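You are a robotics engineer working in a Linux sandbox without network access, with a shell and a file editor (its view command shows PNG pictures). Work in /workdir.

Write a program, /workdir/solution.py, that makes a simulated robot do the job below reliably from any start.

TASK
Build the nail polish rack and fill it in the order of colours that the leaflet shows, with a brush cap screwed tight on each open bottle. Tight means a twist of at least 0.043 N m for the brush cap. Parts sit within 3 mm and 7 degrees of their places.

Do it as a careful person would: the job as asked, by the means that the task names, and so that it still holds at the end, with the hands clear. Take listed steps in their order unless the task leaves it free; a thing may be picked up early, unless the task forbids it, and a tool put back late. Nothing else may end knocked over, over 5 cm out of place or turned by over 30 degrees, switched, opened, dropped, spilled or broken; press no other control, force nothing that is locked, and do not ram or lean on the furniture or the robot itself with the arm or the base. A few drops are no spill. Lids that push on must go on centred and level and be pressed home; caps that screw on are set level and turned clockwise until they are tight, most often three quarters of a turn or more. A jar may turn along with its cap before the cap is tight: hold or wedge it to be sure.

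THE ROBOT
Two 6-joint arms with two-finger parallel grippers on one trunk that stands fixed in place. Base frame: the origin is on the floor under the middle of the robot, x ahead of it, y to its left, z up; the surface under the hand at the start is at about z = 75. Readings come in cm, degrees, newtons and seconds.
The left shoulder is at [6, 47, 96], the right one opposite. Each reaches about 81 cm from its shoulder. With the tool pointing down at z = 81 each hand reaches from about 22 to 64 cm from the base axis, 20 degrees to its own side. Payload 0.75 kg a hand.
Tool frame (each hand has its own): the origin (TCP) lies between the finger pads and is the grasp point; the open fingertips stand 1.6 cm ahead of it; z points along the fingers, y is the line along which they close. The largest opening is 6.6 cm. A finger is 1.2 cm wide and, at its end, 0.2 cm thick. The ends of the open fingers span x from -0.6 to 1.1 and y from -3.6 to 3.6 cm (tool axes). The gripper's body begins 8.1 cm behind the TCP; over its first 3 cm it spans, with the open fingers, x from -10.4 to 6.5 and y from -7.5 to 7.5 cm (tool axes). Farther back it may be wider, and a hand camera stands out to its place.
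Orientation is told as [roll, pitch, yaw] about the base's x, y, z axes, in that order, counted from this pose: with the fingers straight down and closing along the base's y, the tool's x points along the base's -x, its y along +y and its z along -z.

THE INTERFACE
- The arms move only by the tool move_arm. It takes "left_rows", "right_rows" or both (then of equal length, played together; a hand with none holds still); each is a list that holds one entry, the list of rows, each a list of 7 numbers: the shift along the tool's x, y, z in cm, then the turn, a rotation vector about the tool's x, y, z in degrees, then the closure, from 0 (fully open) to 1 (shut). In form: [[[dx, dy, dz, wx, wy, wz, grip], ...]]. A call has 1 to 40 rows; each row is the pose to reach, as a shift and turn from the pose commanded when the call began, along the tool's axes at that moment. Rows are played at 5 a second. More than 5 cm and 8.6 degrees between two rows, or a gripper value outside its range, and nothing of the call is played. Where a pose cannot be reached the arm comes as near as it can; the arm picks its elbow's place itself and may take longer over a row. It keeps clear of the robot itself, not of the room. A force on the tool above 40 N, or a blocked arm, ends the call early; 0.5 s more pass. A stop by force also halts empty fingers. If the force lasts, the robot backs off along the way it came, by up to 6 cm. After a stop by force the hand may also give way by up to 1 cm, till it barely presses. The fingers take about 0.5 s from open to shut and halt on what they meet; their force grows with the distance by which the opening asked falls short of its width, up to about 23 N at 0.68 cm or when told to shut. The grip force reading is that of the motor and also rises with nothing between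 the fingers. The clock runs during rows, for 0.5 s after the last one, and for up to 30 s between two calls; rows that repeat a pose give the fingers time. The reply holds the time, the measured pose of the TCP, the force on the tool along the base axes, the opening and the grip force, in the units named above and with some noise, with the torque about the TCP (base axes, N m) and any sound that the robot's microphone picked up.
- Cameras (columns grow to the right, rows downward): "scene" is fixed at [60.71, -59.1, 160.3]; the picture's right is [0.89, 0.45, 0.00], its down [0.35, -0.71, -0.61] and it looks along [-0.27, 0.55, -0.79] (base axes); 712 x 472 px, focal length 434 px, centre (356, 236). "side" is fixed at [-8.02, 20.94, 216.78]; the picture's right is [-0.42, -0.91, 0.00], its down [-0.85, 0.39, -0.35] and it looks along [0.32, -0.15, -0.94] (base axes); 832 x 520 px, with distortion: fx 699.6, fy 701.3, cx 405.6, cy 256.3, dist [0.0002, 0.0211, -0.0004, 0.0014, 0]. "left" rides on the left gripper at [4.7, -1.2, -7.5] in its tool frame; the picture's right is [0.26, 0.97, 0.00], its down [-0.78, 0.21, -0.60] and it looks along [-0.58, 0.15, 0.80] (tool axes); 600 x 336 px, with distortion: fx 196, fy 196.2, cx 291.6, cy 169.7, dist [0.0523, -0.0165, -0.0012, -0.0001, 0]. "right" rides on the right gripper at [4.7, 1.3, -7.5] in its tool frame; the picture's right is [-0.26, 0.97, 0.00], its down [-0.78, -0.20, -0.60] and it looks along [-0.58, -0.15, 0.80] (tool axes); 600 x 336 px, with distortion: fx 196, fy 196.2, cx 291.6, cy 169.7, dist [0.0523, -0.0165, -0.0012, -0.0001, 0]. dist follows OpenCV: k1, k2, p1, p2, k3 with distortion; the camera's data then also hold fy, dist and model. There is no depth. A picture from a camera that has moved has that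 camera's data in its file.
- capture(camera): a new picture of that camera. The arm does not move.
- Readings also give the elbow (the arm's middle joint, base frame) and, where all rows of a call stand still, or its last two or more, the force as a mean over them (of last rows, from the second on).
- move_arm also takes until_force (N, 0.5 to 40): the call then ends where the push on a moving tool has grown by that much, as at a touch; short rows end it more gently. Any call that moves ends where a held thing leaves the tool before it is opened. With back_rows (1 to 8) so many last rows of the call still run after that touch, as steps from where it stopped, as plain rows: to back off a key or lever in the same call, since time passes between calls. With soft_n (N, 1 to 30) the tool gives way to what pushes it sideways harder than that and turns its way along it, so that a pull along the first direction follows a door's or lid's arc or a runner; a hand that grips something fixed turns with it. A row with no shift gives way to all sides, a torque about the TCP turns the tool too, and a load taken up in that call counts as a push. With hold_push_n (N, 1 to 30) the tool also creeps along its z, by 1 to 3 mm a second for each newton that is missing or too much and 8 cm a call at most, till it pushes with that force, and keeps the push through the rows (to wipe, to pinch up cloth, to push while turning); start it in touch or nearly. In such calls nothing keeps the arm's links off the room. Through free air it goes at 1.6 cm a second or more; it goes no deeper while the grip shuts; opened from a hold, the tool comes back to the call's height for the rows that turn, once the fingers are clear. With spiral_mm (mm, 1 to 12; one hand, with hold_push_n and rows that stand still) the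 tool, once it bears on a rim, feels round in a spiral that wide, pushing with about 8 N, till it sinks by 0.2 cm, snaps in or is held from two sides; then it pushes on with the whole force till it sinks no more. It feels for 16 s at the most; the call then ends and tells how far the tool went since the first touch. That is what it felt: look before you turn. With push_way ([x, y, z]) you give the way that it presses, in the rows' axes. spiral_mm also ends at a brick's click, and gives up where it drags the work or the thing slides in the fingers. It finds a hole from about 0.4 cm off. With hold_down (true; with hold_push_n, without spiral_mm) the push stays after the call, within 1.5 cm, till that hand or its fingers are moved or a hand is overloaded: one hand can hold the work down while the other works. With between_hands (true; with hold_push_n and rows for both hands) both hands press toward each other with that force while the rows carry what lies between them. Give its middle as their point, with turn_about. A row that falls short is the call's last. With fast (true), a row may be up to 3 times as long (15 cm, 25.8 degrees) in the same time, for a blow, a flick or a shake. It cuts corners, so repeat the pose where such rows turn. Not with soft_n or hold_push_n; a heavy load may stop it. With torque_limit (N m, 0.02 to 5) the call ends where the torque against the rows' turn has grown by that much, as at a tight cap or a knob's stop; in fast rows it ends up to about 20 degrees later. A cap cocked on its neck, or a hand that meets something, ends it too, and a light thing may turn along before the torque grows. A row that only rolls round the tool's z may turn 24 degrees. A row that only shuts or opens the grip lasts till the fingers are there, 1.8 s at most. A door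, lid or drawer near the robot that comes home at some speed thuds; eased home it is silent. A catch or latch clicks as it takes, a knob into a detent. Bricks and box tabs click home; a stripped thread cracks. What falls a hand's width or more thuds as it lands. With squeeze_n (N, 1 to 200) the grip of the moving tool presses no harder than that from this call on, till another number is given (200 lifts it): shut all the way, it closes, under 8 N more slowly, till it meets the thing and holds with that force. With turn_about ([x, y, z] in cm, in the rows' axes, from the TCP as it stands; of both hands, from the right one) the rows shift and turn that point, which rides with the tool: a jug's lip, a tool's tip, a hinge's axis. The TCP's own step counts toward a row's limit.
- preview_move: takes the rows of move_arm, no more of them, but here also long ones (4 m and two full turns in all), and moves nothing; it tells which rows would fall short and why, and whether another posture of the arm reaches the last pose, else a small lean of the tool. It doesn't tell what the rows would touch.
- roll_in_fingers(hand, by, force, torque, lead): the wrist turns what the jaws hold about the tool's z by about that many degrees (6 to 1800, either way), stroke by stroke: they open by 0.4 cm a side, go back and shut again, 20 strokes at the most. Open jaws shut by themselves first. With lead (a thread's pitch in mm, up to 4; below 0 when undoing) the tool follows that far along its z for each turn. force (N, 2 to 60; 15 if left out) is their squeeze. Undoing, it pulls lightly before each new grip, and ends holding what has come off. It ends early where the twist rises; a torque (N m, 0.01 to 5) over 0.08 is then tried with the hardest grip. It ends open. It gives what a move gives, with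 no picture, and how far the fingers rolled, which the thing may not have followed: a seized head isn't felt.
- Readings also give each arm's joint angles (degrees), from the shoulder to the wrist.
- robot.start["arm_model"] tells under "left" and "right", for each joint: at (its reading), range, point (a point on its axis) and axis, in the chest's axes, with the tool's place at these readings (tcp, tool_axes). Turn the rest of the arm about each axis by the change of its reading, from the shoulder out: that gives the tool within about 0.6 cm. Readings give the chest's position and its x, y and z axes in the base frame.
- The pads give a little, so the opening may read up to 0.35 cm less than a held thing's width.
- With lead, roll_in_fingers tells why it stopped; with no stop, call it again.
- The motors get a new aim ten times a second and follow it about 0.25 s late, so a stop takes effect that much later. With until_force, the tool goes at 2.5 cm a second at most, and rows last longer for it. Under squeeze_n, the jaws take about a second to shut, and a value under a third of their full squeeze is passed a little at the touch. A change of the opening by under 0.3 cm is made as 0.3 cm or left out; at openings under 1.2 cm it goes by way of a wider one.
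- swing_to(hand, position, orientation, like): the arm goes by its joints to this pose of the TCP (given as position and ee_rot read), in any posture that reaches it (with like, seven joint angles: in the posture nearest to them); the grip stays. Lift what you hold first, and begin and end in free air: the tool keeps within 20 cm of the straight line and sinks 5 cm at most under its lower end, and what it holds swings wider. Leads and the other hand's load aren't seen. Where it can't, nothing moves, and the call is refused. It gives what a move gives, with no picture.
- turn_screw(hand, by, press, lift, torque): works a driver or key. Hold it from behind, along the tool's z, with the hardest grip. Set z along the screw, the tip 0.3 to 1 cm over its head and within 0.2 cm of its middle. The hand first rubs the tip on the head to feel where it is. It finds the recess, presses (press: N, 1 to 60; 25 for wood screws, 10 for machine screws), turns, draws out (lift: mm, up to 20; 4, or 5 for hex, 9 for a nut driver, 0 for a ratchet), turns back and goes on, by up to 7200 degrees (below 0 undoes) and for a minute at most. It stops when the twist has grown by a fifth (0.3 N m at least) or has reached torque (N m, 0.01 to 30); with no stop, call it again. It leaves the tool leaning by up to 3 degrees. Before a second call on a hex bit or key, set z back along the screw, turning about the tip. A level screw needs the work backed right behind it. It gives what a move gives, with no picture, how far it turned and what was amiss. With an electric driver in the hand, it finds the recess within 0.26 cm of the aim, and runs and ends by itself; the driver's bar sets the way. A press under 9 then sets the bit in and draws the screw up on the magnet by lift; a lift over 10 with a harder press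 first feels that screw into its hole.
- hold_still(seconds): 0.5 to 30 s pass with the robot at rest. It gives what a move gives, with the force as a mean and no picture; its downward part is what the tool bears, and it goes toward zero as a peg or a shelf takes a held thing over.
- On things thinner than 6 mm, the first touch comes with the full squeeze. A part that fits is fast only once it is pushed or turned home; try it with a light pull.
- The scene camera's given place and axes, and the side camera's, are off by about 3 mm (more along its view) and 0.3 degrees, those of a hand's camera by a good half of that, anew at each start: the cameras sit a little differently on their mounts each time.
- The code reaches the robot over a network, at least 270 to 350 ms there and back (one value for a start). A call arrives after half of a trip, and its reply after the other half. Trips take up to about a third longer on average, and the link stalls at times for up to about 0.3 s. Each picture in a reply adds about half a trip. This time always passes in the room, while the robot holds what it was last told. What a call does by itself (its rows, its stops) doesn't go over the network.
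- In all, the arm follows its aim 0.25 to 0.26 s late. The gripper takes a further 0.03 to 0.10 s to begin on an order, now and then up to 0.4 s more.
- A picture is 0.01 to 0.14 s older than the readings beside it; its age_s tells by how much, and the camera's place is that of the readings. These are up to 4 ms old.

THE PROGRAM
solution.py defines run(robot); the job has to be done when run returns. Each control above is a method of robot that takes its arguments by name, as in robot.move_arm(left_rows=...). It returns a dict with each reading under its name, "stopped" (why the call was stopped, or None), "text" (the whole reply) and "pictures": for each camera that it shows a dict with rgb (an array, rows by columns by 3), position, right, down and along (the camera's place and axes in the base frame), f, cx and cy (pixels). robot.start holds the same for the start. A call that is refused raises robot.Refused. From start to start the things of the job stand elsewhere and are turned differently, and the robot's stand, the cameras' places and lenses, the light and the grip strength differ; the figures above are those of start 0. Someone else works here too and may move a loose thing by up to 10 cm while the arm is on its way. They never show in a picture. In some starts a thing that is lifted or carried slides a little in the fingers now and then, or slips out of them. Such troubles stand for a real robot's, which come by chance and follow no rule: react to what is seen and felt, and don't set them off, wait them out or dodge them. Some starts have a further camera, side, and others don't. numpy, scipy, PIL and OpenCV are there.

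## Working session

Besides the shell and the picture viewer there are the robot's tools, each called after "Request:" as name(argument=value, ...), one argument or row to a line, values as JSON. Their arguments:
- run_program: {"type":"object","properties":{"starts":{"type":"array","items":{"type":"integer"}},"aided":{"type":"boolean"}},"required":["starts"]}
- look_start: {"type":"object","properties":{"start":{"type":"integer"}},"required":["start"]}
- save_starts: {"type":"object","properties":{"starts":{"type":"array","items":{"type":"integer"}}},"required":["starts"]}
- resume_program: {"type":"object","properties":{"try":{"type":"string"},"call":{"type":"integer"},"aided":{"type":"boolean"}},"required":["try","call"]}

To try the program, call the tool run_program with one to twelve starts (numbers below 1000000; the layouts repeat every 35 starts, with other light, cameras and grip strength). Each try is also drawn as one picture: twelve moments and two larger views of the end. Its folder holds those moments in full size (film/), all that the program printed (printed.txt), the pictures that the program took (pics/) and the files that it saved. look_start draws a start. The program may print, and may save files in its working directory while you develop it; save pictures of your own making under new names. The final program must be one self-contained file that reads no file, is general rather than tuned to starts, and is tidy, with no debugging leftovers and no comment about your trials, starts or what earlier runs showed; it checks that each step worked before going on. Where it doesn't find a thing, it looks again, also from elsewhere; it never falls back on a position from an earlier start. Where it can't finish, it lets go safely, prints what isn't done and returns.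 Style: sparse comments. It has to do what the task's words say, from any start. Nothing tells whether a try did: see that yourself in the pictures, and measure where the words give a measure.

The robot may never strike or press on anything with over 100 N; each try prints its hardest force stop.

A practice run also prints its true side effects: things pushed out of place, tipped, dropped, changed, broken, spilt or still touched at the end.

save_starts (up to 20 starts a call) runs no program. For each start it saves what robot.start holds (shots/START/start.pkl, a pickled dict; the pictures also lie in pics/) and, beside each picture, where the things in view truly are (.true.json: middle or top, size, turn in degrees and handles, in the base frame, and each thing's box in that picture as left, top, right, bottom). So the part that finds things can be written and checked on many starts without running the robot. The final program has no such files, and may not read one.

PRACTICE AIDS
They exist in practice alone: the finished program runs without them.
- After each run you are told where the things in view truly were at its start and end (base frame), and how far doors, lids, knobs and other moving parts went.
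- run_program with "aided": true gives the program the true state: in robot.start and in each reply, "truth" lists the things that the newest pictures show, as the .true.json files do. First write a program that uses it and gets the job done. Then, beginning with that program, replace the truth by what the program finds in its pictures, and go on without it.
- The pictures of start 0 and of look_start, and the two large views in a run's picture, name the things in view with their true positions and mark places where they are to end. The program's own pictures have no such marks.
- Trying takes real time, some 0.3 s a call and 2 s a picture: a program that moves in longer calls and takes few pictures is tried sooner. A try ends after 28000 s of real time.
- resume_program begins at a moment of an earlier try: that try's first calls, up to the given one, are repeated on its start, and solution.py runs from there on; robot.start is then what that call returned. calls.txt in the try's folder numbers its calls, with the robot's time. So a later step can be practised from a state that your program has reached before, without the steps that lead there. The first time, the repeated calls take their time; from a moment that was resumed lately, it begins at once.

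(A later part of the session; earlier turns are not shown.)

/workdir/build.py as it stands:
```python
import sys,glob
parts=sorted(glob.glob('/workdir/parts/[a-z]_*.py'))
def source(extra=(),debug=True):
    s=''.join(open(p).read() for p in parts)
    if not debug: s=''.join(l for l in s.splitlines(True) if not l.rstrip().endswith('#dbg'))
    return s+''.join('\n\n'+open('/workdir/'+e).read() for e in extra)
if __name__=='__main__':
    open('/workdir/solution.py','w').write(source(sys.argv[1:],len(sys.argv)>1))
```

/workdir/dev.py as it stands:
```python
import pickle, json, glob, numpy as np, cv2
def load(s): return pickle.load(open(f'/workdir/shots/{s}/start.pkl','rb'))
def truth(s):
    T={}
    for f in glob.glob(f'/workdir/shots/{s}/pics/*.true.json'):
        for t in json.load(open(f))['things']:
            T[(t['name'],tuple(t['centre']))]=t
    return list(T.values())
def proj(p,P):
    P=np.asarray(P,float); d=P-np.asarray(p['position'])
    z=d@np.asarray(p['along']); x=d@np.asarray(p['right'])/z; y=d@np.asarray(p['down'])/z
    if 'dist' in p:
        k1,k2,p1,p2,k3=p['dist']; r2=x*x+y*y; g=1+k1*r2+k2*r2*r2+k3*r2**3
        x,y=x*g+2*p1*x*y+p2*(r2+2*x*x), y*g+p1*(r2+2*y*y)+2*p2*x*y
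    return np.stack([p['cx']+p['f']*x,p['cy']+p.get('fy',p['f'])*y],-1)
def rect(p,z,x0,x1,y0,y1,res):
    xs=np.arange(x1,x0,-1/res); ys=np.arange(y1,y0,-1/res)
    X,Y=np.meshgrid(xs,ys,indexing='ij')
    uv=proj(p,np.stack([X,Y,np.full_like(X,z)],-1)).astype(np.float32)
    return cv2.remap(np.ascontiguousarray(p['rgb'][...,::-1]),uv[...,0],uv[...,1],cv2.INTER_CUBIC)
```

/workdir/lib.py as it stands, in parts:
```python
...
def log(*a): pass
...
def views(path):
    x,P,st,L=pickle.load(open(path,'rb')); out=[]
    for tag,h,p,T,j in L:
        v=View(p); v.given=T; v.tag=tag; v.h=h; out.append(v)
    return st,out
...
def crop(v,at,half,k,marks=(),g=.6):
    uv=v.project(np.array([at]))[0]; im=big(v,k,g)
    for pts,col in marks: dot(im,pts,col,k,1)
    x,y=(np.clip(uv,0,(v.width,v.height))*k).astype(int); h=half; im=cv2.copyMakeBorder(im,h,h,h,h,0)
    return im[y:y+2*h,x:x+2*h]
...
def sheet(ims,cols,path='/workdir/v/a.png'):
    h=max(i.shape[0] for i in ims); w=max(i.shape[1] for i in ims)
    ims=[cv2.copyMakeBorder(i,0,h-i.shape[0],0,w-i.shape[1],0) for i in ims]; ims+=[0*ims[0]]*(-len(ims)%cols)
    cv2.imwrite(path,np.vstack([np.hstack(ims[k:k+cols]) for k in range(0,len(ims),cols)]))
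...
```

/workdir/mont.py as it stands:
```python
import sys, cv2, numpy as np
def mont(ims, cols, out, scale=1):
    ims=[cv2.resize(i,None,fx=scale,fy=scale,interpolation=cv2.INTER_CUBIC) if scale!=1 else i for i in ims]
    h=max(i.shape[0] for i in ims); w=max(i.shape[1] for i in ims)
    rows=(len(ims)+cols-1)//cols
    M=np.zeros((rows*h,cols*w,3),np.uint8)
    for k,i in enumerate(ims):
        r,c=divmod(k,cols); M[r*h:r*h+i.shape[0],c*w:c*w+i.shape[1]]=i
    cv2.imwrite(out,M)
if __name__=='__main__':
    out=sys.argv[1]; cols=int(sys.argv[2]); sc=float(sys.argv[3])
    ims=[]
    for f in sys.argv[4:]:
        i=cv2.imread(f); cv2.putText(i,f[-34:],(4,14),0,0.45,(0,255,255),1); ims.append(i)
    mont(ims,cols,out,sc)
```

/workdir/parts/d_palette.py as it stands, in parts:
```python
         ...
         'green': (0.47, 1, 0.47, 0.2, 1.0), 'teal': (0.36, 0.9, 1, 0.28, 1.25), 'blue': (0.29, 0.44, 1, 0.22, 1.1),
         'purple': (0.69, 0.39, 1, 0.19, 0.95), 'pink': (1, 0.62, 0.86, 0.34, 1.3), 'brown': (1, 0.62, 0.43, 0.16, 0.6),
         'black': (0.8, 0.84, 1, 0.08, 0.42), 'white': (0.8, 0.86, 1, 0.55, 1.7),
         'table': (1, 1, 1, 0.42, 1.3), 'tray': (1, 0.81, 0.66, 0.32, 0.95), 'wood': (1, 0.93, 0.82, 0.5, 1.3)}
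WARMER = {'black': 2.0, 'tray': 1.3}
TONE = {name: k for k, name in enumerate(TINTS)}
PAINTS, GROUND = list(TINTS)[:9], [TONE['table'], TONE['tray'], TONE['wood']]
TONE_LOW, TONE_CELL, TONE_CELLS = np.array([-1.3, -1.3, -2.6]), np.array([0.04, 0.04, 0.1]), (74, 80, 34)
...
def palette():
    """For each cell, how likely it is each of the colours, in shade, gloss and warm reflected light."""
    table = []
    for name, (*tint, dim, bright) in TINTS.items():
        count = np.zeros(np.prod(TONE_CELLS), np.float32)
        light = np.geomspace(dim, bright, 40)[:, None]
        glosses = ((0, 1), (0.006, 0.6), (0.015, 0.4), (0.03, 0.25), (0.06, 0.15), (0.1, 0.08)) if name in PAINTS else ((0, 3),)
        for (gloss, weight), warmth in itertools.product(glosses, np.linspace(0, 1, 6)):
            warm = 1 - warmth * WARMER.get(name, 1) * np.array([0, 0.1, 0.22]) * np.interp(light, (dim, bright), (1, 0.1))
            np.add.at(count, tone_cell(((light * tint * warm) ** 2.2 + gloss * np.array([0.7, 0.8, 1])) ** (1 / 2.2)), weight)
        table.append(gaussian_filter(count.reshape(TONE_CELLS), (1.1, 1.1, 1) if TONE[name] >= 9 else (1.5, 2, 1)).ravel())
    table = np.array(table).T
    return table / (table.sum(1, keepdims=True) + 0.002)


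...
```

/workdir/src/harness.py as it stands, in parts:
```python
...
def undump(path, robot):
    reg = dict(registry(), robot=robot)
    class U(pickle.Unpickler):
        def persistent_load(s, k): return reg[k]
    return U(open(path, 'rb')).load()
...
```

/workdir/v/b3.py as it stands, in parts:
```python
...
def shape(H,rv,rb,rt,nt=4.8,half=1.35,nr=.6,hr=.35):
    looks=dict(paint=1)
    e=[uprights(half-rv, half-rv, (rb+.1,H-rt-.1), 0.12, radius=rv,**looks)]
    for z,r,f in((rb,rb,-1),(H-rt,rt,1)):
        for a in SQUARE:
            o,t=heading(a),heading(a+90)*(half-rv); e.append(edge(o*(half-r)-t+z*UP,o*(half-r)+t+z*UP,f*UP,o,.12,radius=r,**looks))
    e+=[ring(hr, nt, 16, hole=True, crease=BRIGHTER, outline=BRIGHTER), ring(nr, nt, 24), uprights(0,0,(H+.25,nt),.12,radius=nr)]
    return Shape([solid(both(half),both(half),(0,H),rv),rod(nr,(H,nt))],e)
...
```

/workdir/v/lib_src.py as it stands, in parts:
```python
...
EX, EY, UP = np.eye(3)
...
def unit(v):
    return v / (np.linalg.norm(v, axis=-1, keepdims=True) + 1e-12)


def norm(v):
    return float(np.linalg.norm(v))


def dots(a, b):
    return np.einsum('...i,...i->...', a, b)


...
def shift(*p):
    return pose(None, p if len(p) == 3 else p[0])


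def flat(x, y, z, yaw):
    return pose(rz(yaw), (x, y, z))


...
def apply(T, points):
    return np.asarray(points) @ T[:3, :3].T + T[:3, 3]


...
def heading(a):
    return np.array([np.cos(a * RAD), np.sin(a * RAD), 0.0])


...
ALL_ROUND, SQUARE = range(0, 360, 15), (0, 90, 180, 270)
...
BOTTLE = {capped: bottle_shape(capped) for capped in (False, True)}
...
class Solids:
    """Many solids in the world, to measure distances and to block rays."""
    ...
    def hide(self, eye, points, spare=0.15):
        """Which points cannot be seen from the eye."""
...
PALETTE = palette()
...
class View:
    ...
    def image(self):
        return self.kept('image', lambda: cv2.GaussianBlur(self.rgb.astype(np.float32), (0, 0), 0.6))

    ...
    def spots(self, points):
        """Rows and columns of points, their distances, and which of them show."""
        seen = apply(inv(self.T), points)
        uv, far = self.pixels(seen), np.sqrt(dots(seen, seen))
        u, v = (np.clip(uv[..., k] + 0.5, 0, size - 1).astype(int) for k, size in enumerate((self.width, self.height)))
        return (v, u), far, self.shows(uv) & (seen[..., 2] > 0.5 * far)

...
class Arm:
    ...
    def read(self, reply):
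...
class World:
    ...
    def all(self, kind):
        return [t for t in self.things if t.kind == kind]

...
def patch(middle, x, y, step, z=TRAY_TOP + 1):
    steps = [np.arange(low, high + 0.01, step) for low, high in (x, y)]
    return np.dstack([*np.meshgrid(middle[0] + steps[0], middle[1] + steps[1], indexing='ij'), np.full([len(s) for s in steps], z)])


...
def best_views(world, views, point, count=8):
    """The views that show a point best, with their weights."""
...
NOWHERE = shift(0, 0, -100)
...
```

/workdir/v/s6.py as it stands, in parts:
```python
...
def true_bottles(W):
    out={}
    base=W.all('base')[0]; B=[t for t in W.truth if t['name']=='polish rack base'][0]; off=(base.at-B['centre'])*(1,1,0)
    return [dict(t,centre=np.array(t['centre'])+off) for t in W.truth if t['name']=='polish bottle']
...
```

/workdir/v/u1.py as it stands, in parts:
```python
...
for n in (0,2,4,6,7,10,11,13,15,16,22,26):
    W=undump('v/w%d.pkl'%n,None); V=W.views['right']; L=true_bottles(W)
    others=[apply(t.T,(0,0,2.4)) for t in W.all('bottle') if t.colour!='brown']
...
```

View /workdir/v/a.png

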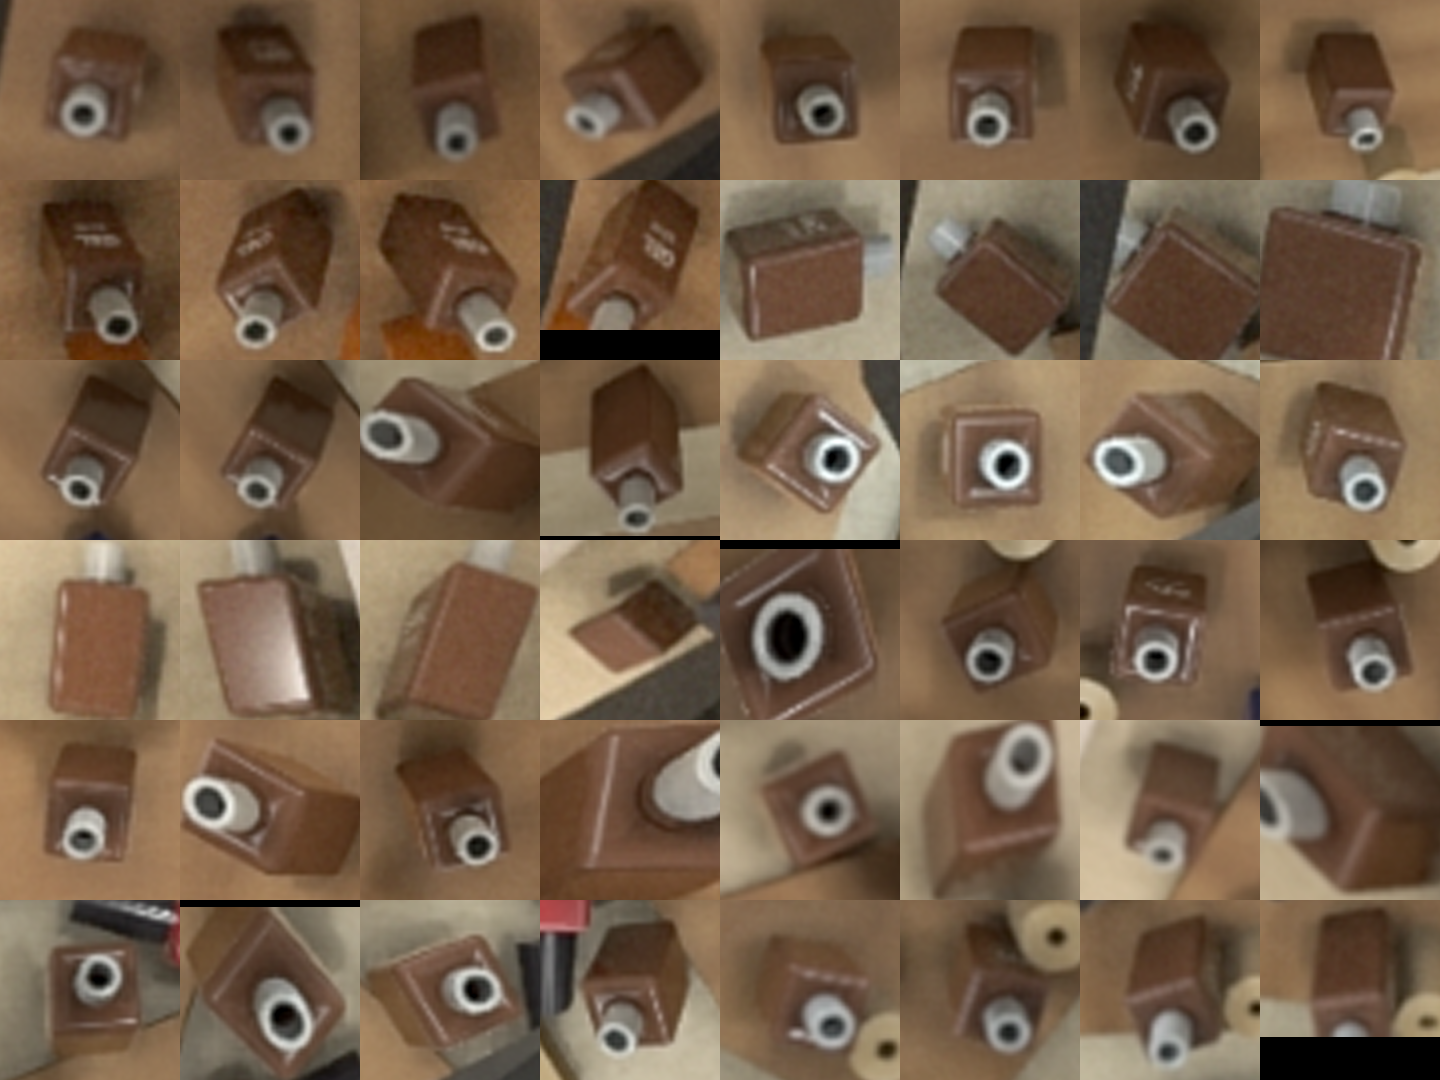

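```bash
cd /workdir && cat > v/u2.py <<'E'
from lib import *
sys.path.insert(0,'v'); from s6 import true_bottles
ims=[]
def uvl(c):
    l=np.log(c+.08); return np.c_[l[:,0]-l[:,1],l[:,1]-l[:,2],l.mean(1)]
for n in (0,2,4,6,7,10,11,13,15,16,22,26):
    W=undump('v/w%d.pkl'%n,None); V=W.views['right']; L=true_bottles(W); w=W.arms['right'].white
    others=[apply(t.T,(0,0,2.4)) for t in W.all('bottle') if t.colour!='brown']
    t=max(L,key=lambda t:min(norm(t['centre']-o) for o in others))
    W.things=[x for x in W.things if x.colour!='brown' and x.kind!='cap']
    top=[];side=[]
    if t['tilt']<2:
        T=flat(*t['centre'],t['yaw'])@shift(0,0,-2.4); P=[];N=[]
        for a in SQUARE:
            for u in(-.5,0,.5):
                for z in(.9,1.7,2.6): P.append(heading(a)*1.35+heading(a+90)*u+z*UP);N.append(heading(a))
            P.append(heading(a+45)*1.2+3.55*UP);N.append(UP)
        P=apply(T,P);N=np.array(N)@T[:3,:3].T
    elif t['tilt']>80:
        P=t['centre']+np.array([(x,y,1.35) for x in(-.4,0,.4) for y in(-.4,0,.4)]); N=np.tile(UP,(9,1)); T=NOWHERE
    else: continue
    S=Solids([(x.T,x.shape.solids) for x in W.things]+[(T,BOTTLE[False].solids)])
    for v in V:
        at,far,sh=v.spots(P); ok=sh&~S.hide(v.T[:3,3],P)&(dots(unit(v.T[:3,3]-P),N)>.35)&(far<45)
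        c=v.image[at]/w; top.append(c[ok&(N[:,2]>.5)]); side.append(c[ok&(N[:,2]<.5)])
    tr=W.all('tray')[1]; P=apply(tr.T,patch((0,0),(-14,14),(-13,13),.7,0)); P=P[np.min([np.linalg.norm((P-t['centre'])[...,:2],axis=-1) for t in L],0)>2.3]; BG=[]
    for v in V:
        at,far,sh=v.spots(P); BG.append((v.image[at]/w)[sh&~S.hide(v.T[:3,3],P)&(far<45)])
    im=np.full((400,720,3),255,np.uint8)
    for c,col in((BG,(150,150,150)),(side,(255,0,0)),(top,(0,0,255))):
        c=np.vstack(c); c=c[np.random.permutation(len(c))[:1500]]
        if not len(c): continue
        x=uvl(c); print(n,col,np.percentile(x,[15,50,85],axis=0).T.round(2).tolist())
        for u,v_,l in x:
            cv2.circle(im,(int(30+u*500),int(330-v_*600)),1,col,-1); cv2.circle(im,(int(390+u*500),int(20-l*220)),1,col,-1)
    for u in np.arange(0,.7,.1):
        for v_ in np.arange(0,.6,.1): cv2.circle(im,(int(30+u*500),int(330-v_*600)),2,(0,160,0),-1)
        for l in np.arange(0,-1.7,-.2): cv2.circle(im,(int(390+u*500),int(20-l*220)),2,(0,160,0),-1)
    cv2.putText(im,str(n),(5,20),0,.7,(0,0,0),2); ims.append(im)
sheet(ims,3)
E
./py v/u2.py
```

```text
0 (150, 150, 150) [[0.18, 0.2, 0.22], [0.16, 0.2, 0.24], [-0.67, -0.46, -0.32]]
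0 (255, 0, 0) [[0.35, 0.38, 0.4], [0.27, 0.36, 0.41], [-1.45, -1.33, -1.19]]
0 (0, 0, 255) [[0.2, 0.23, 0.3], [0.01, 0.08, 0.12], [-0.9, -0.76, -0.64]]
2 (150, 150, 150) [[0.18, 0.2, 0.22], [0.15, 0.19, 0.23], [-0.74, -0.49, -0.35]]
2 (255, 0, 0) [[0.24, 0.38, 0.4], [0.12, 0.34, 0.39], [-1.54, -1.3, -0.91]]
2 (0, 0, 255) [[0.2, 0.24, 0.29], [0.02, 0.09, 0.13], [-1.05, -0.85, -0.68]]
4 (150, 150, 150) [[0.17, 0.2, 0.22], [0.15, 0.19, 0.23], [-0.75, -0.51, -0.38]]
4 (255, 0, 0) [[0.21, 0.35, 0.4], [0.09, 0.31, 0.39], [-1.59, -1.35, -0.84]]
4 (0, 0, 255) [[0.15, 0.24, 0.29], [0.0, 0.08, 0.14], [-0.99, -0.84, -0.73]]
6 (150, 150, 150) [[0.17, 0.19, 0.21], [0.15, 0.18, 0.22], [-0.65, -0.46, -0.33]]
6 (0, 0, 255) [[0.3, 0.32, 0.33], [0.13, 0.17, 0.19], [-1.08, -0.85, -0.78]]
7 (150, 150, 150) [[0.18, 0.2, 0.21], [0.16, 0.19, 0.23], [-0.73, -0.49, -0.36]]
7 (255, 0, 0) [[0.2, 0.34, 0.37], [0.16, 0.32, 0.36], [-1.54, -1.36, -1.2]]
7 (0, 0, 255) [[0.06, 0.2, 0.26], [-0.09, 0.04, 0.11], [-1.05, -0.83, -0.35]]
10 (150, 150, 150) [[0.17, 0.19, 0.21], [0.14, 0.18, 0.21], [-0.68, -0.46, -0.36]]
10 (255, 0, 0) [[0.31, 0.34, 0.36], [0.25, 0.29, 0.33], [-1.52, -1.32, -1.12]]
10 (0, 0, 255) [[0.2, 0.23, 0.27], [0.01, 0.05, 0.1], [-0.85, -0.75, -0.62]]
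11 (150, 150, 150) [[0.18, 0.2, 0.22], [0.17, 0.2, 0.23], [-0.59, -0.41, -0.3]]
11 (0, 0, 255) [[0.17, 0.25, 0.31], [-0.05, 0.09, 0.14], [-0.79, -0.69, -0.51]]
13 (150, 150, 150) [[0.17, 0.19, 0.21], [0.15, 0.19, 0.23], [-0.68, -0.47, -0.34]]
13 (255, 0, 0) [[0.29, 0.35, 0.37], [0.23, 0.3, 0.35], [-1.6, -1.39, -1.22]]
13 (0, 0, 255) [[0.13, 0.23, 0.27], [-0.01, 0.05, 0.13], [-0.96, -0.79, -0.47]]
15 (150, 150, 150) [[0.17, 0.19, 0.21], [0.15, 0.19, 0.22], [-0.68, -0.46, -0.34]]
15 (255, 0, 0) [[0.25, 0.33, 0.37], [0.18, 0.3, 0.35], [-1.39, -1.2, -1.07]]
15 (0, 0, 255) [[0.17, 0.25, 0.27], [0.06, 0.08, 0.11], [-0.95, -0.81, -0.63]]
16 (150, 150, 150) [[0.17, 0.2, 0.22], [0.15, 0.19, 0.22], [-0.69, -0.46, -0.34]]
16 (255, 0, 0) [[0.17, 0.22, 0.29], [0.1, 0.15, 0.27], [-1.41, -1.21, -1.01]]
16 (0, 0, 255) [[0.19, 0.24, 0.26], [0.05, 0.07, 0.09], [-1.05, -0.9, -0.77]]
26 (150, 150, 150) [[0.18, 0.2, 0.22], [0.15, 0.19, 0.21], [-0.62, -0.44, -0.33]]
26 (255, 0, 0) [[0.24, 0.33, 0.36], [0.17, 0.24, 0.27], [-1.4, -1.22, -1.11]]
26 (0, 0, 255) [[0.14, 0.22, 0.24], [-0.03, 0.03, 0.06], [-0.89, -0.72, -0.68]]
```

View /workdir/v/a.png

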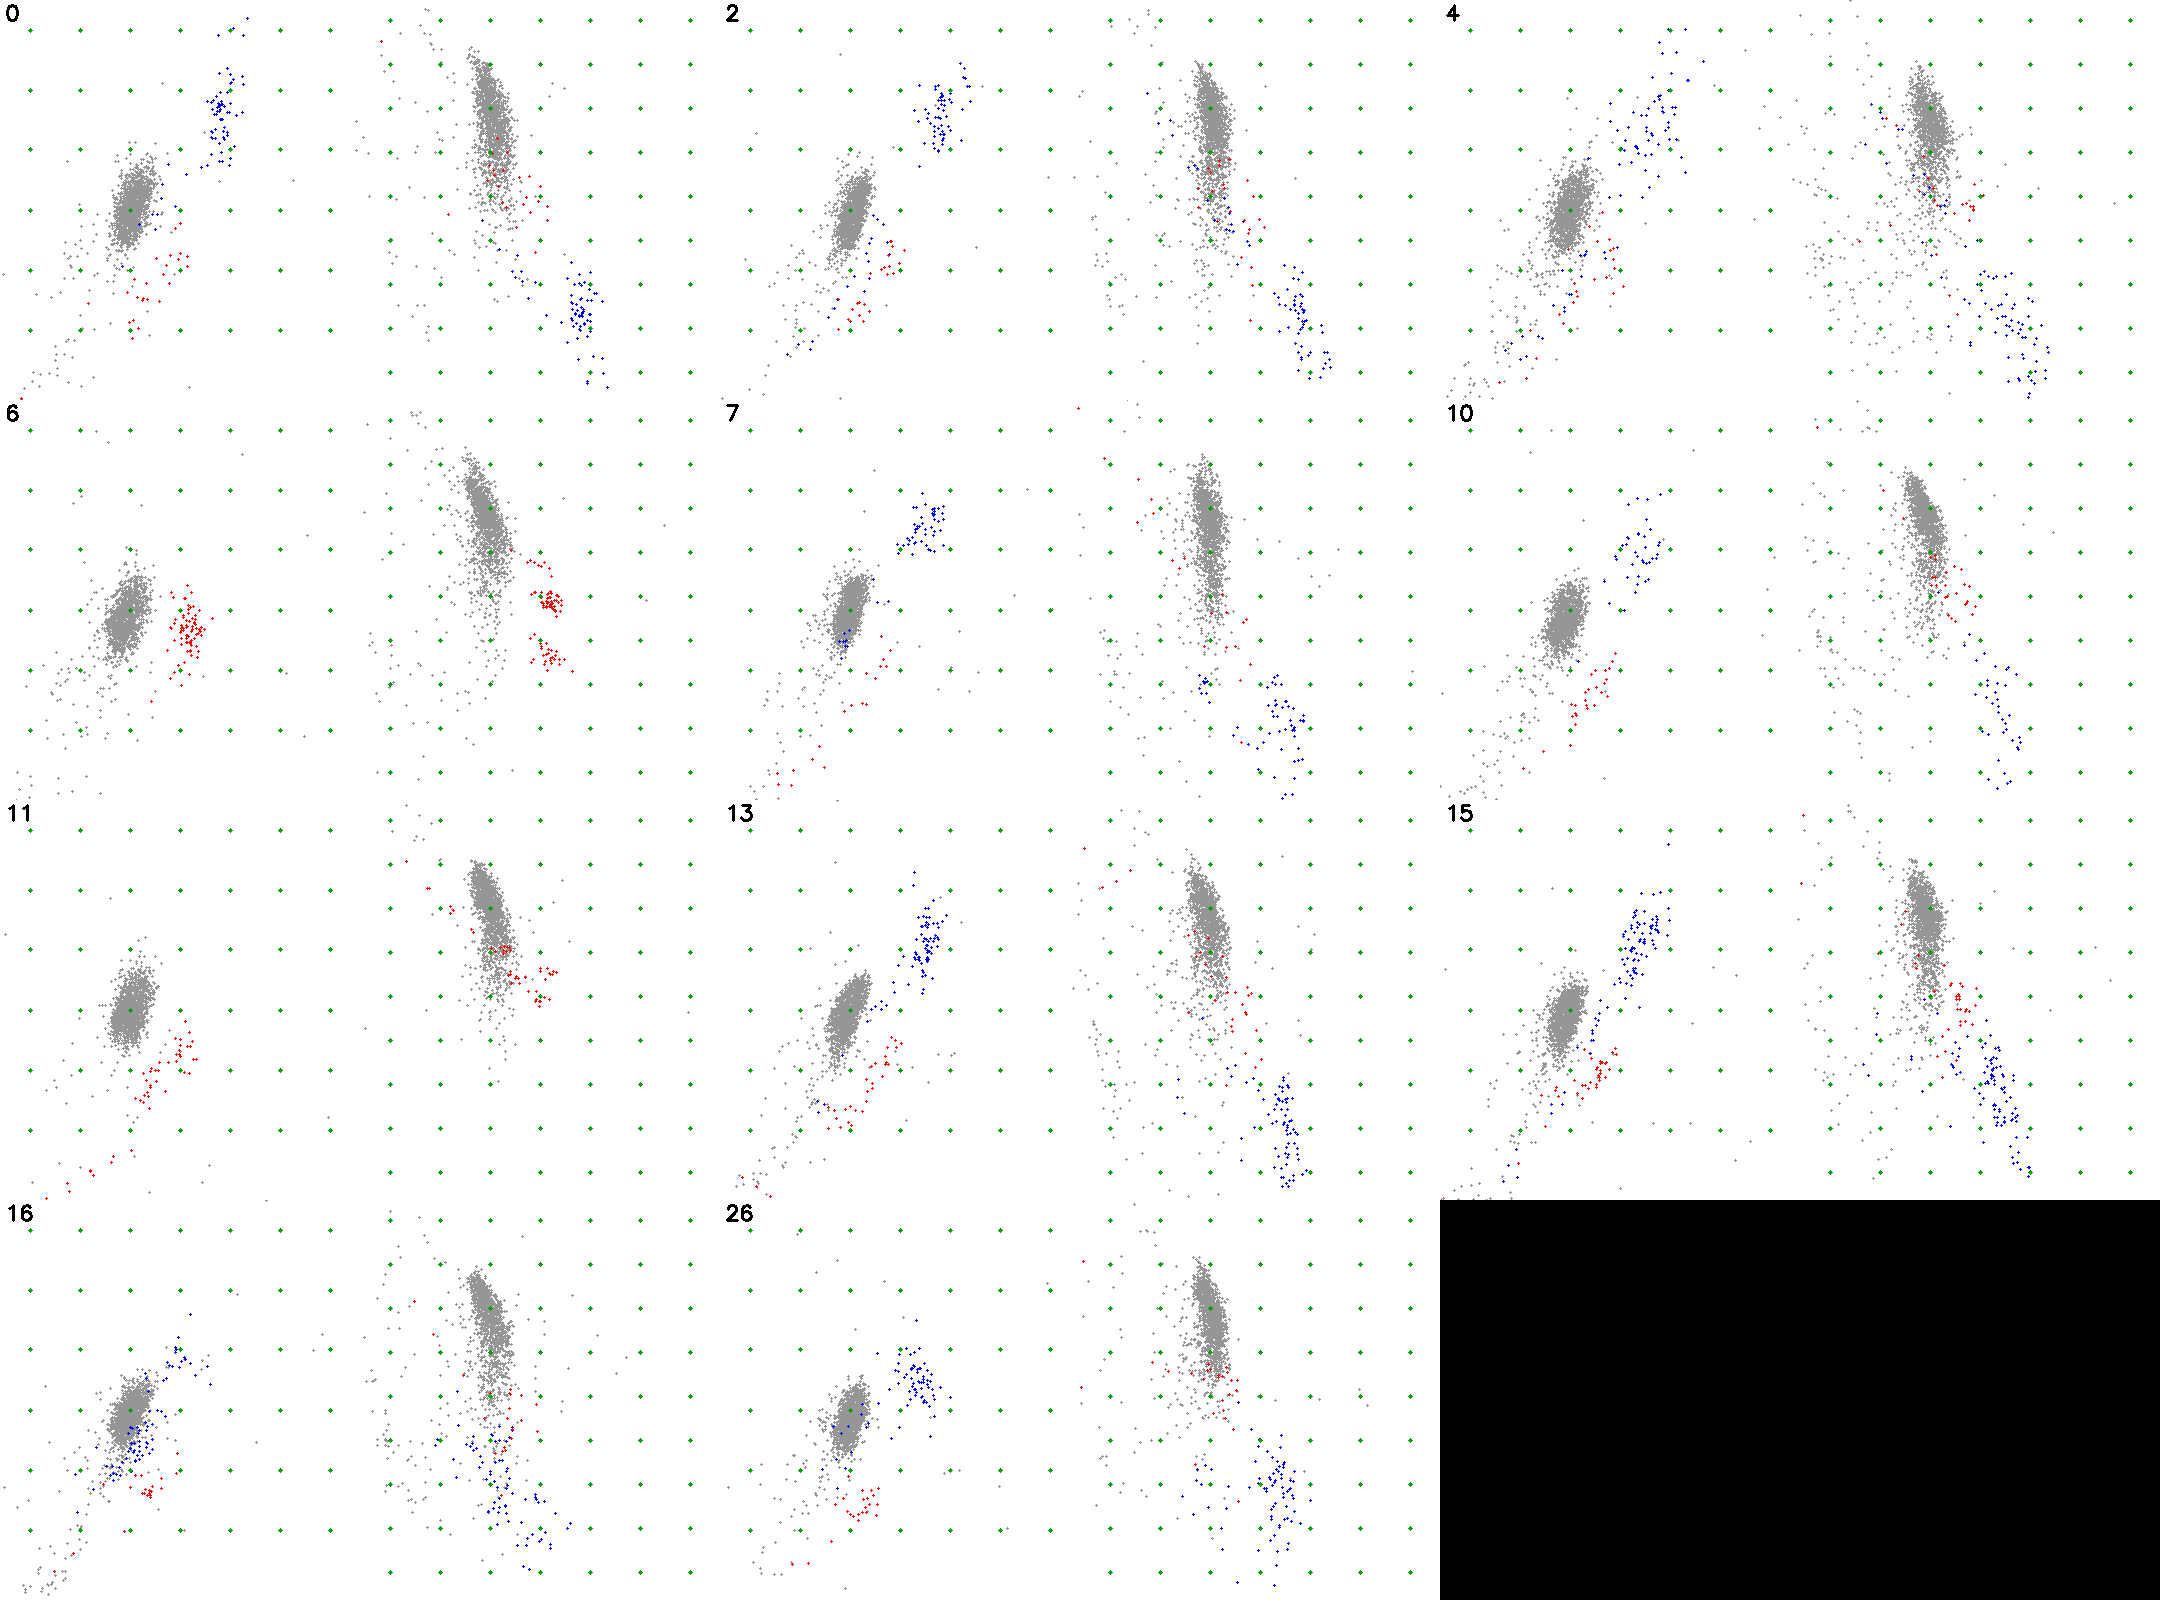

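```bash
cd /workdir && python3 - <<'E'
import re
p='parts/d_palette.py'; s=open(p).read()
s=s.replace("'brown': (1, 0.62, 0.43, 0.16, 0.6)","'brown': (1, 0.67, 0.53, 0.18, 0.66)")
s=s.replace("'tray': (1, 0.81, 0.66, 0.32, 0.95)","'tray': (1, 0.8, 0.65, 0.38, 0.98)")
s=s.replace("WARMER = {'black': 2.0, 'tray': 1.3}","WARMER = {'black': 2.0, 'brown': 1.6, 'tray': 0.4}\nBLUR = {'brown': (0.9, 1.2, 1), 'tray': (0.7, 1, 1)}")
s=s.replace("table.append(gaussian_filter(count.reshape(TONE_CELLS), (1.1, 1.1, 1) if TONE[name] >= 9 else (1.5, 2, 1)).ravel())",
"blur = BLUR.get(name, (1.5, 2, 1) if name in PAINTS else (1.1, 1.1, 1))\n        table.append(gaussian_filter(count.reshape(TONE_CELLS), blur).ravel())")
open(p,'w').write(s)
E
(./py v/t4.py 0 2 4 6 7 10 > v/o1.txt 2>&1 & ./py v/t4.py 11 13 15 16 22 26 > v/o2.txt 2>&1; wait); cat v/o1.txt v/o2.txt
```

```text
start 0 False dryer 0.7272332 [ 16.  -58.    4.4] [ 15.29 -58.1   -0.59] 0.07220414030977498
   yellow True .82 .78 .53 .52 | .80 .49 cap .23 -.13 -.08 tilt 1/0 yaw -1
   purple True .85 .48 .47 .47 | .83 .86 open .29 -.20 -.09 tilt 1/0 yaw -0
   caps ['.26 .72', '.19 .84', '.23 .75', '.23 .82', '.08 .21 X'] 16s
start 2 False dryer 0.7094455 [ 16.  -57.    4.4] [ 15.03 -57.87  -0.6 ] -0.13639100891719833
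   purple True .76 .55 .53 .46 | .73 .87 open .33 -.13 -.03 tilt 1/0 yaw 1
   caps ['.27 .82', '.26 .86', '.38 .81', '.32 .83', '.34 .03 X'] 16s
start 4 False dryer 0.680431 [ 15.  -56.    4.4] [ 14.66 -57.36  -0.61] -0.27251143046348625
   brown True .60 .38 .37 .35 | .55 .69 open -.22 -.13 -.01 tilt 1/0 yaw 11
   caps ['.34 .90', '.34 .84', '.61 .16', '.59 .21', '.32 .81'] 14s
start 6 False dryer 0.6530958 [ 14.  -56.    4.4] [ 14.67 -57.15  -0.59] -0.12956950217976057
   yellow True .84 .74 .58 .55 | .81 .53 cap -.11 -.10 .02 tilt 0/0 yaw 1
   brown False .41 .26 .23 .22 | .30 .44 open -33.40 17.59 -173.90 tilt 0/90 yaw 0
   caps ['.35 .84', '.28 .92', '.28 .89', '.21 .89', '.23 .32 X'] 17s
start 7 False dryer 0.7344597 [ 14.  -57.    4.4] [ 14.79 -57.7   -0.61] -0.11125817651853655
   caps ['.33 .93', '.23 .82', '.42 .79', '.17 .84', '.52 .13 X'] 17s
start 10 False dryer 0.64630735 [ 15.  -57.    4.4] [ 14.47 -57.71  -0.61] -0.011621383527011636
   yellow True .84 .77 .60 .60 | .82 .52 cap -.01 .00 .11 tilt 0/0 yaw 0
   caps ['.36 .81', '.30 .90', '.35 .85', '.28 .87', '.50 .05 X'] 19s
start 11 False dryer 0.68276685 [ 16.   -57.     4.41] [ 14.86 -57.74  -0.6 ] -0.2659749012696491
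   orange True .66 .66 .36 .33 | .62 .51 open -.24 -.11 -.95 tilt 4/0 yaw -0
   yellow True .77 .72 .53 .52 | .70 .46 open -.34 .01 -.93 tilt 5/0 yaw 2
   brown False .18 .18 .15 .02 | -.02 .43 open -31.17 15.10 -173.90 tilt 0/90 yaw 0
   caps ['.26 .81', '.23 .75', '.47 .87', '.30 .77', '.02 .20 X'] 16s
start 13 False dryer 0.6989426 [ 16.   -56.     4.41] [ 15.76 -57.27  -0.59] 0.11485557229917832
   red True .90 .74 .50 .48 | .86 .78 cap .34 -.09 -.09 tilt 0/0 yaw -1
   yellow True .95 .85 .70 .69 | .93 .46 cap .31 -.27 .09 tilt 0/0 yaw -0
   green True 1.03 .98 .81 .80 | .83 .68 cap .49 -.21 .13 tilt 90/90 yaw 0
   teal True .79 .52 .49 .47 | .77 .94 open .24 -.29 -.04 tilt 0/0 yaw 0
   blue True .85 .71 .38 .38 | .79 .76 cap .27 -.21 -.12 tilt 0/0 yaw -0
   purple True .70 .46 .43 .40 | .67 .83 open .34 -.10 .03 tilt 1/0 yaw 2
   pink True .91 .53 .52 .46 | .86 .84 open .36 -.09 -.03 tilt 0/0 yaw -1
   brown True .70 .31 .23 .18 | .66 .78 open .32 -.17 -.05 tilt 0/0 yaw 2
   caps ['.36 .82', '.35 .88', '.34 .89', '.22 .84', '.17 .19 X'] 16s
start 15 False dryer 0.74930066 [ 14.  -56.    4.4] [ 14.67 -57.25  -0.6 ] -0.1461687985462502
   yellow True .89 .78 .73 .73 | .83 .50 cap -.08 -.03 -.03 tilt 0/0 yaw 0
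   caps ['.38 .89', '.33 .81', '.37 .85', '.29 .82', '.15 .28 X'] 15s
start 16 False dryer 0.668778 [ 13.  -56.    4.4] [ 14.74 -57.78  -0.59] -0.1163103350335895
   caps ['.29 .79', '.18 .83', '.27 .81', '.21 .71', '.38 .07 X'] 16s
start 22 False dryer 0.71553355 [ 16.  -56.    4.4] [ 15.06 -57.3   -0.61] -0.1330415889465492
   purple True .92 .68 .67 .67 | .92 .80 open -.11 -.05 -.03 tilt 20/20 yaw -6
   brown True .52 .40 .37 .35 | .43 .65 open -.01 .27 -.23 tilt 9/18 yaw 1
   caps ['.47 .35', '.39 .85', '.38 .90', '.42 .89', '.46 .84'] 16s
start 26 False dryer 0.66307044 [ 14.  -56.    4.4] [ 15.23 -57.5   -0.61] 0.1831123116741349
   orange True 1.10 1.06 .83 .68 | 1.01 .60 cap .08 -.06 -.12 tilt 89/81 yaw 0
   yellow True .91 .82 .76 .76 | .87 .41 cap -.02 .02 -.01 tilt 1/0 yaw -0
   caps ['.41 .87', '.29 .87', '.11 .21 X', '.50 .43', '.07 .29 X'] 19s
```

```bash
cd /workdir && cat > v/u3.py <<'E'
from lib import *
sys.path.insert(0,'v'); from s6 import true_bottles
SH=np.array([(0,0,255),(0,128,255),(0,255,255),(0,200,0),(200,200,0),(255,60,0),(200,0,160),(200,150,255),(20,50,130),(0,0,0),(255,255,255),(150,170,170),(110,130,150),(140,165,185)])
ims=[]
def both_crops(v,at):
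    P=PALETTE[v.tones]; im=P@SH+(1-P.sum(2,keepdims=True))*np.array([128,255,128]); u=copy.copy(v); u.rgb=im.astype(np.uint8)[...,::-1]
    return [crop(v,at,110,4,g=.8),crop(u,at,110,4,g=1)]
for a in sys.argv[1:]:
    n,c=a.split(':'); W=undump('v/w%s.pkl'%n,None); V=W.views['right']; L=true_bottles(W)
    if c=='brown':
        others=[apply(t.T,(0,0,2.4)) for t in W.all('bottle') if t.colour!='brown']
        at=max(L,key=lambda t:min(norm(t['centre']-o) for o in others))['centre']
    elif c in PAINTS: at=apply([t for t in W.all('bottle') if t.colour==c][0].T,(0,0,3))
    else: at=apply(W.all('cap')[int(c)].T,(0,0,1))
    W.things=[x for x in W.things if x.kind not in('cap','bottle')]
    bv=best_views(W,V,at,4)
    for v,w in (bv+bv)[:4]: ims+=both_crops(v,at)
sheet(ims,8)
E
./py v/u3.py 11:orange 11:yellow 11:brown 6:brown 4:brown 22:brown
```

```text
(no output)
```

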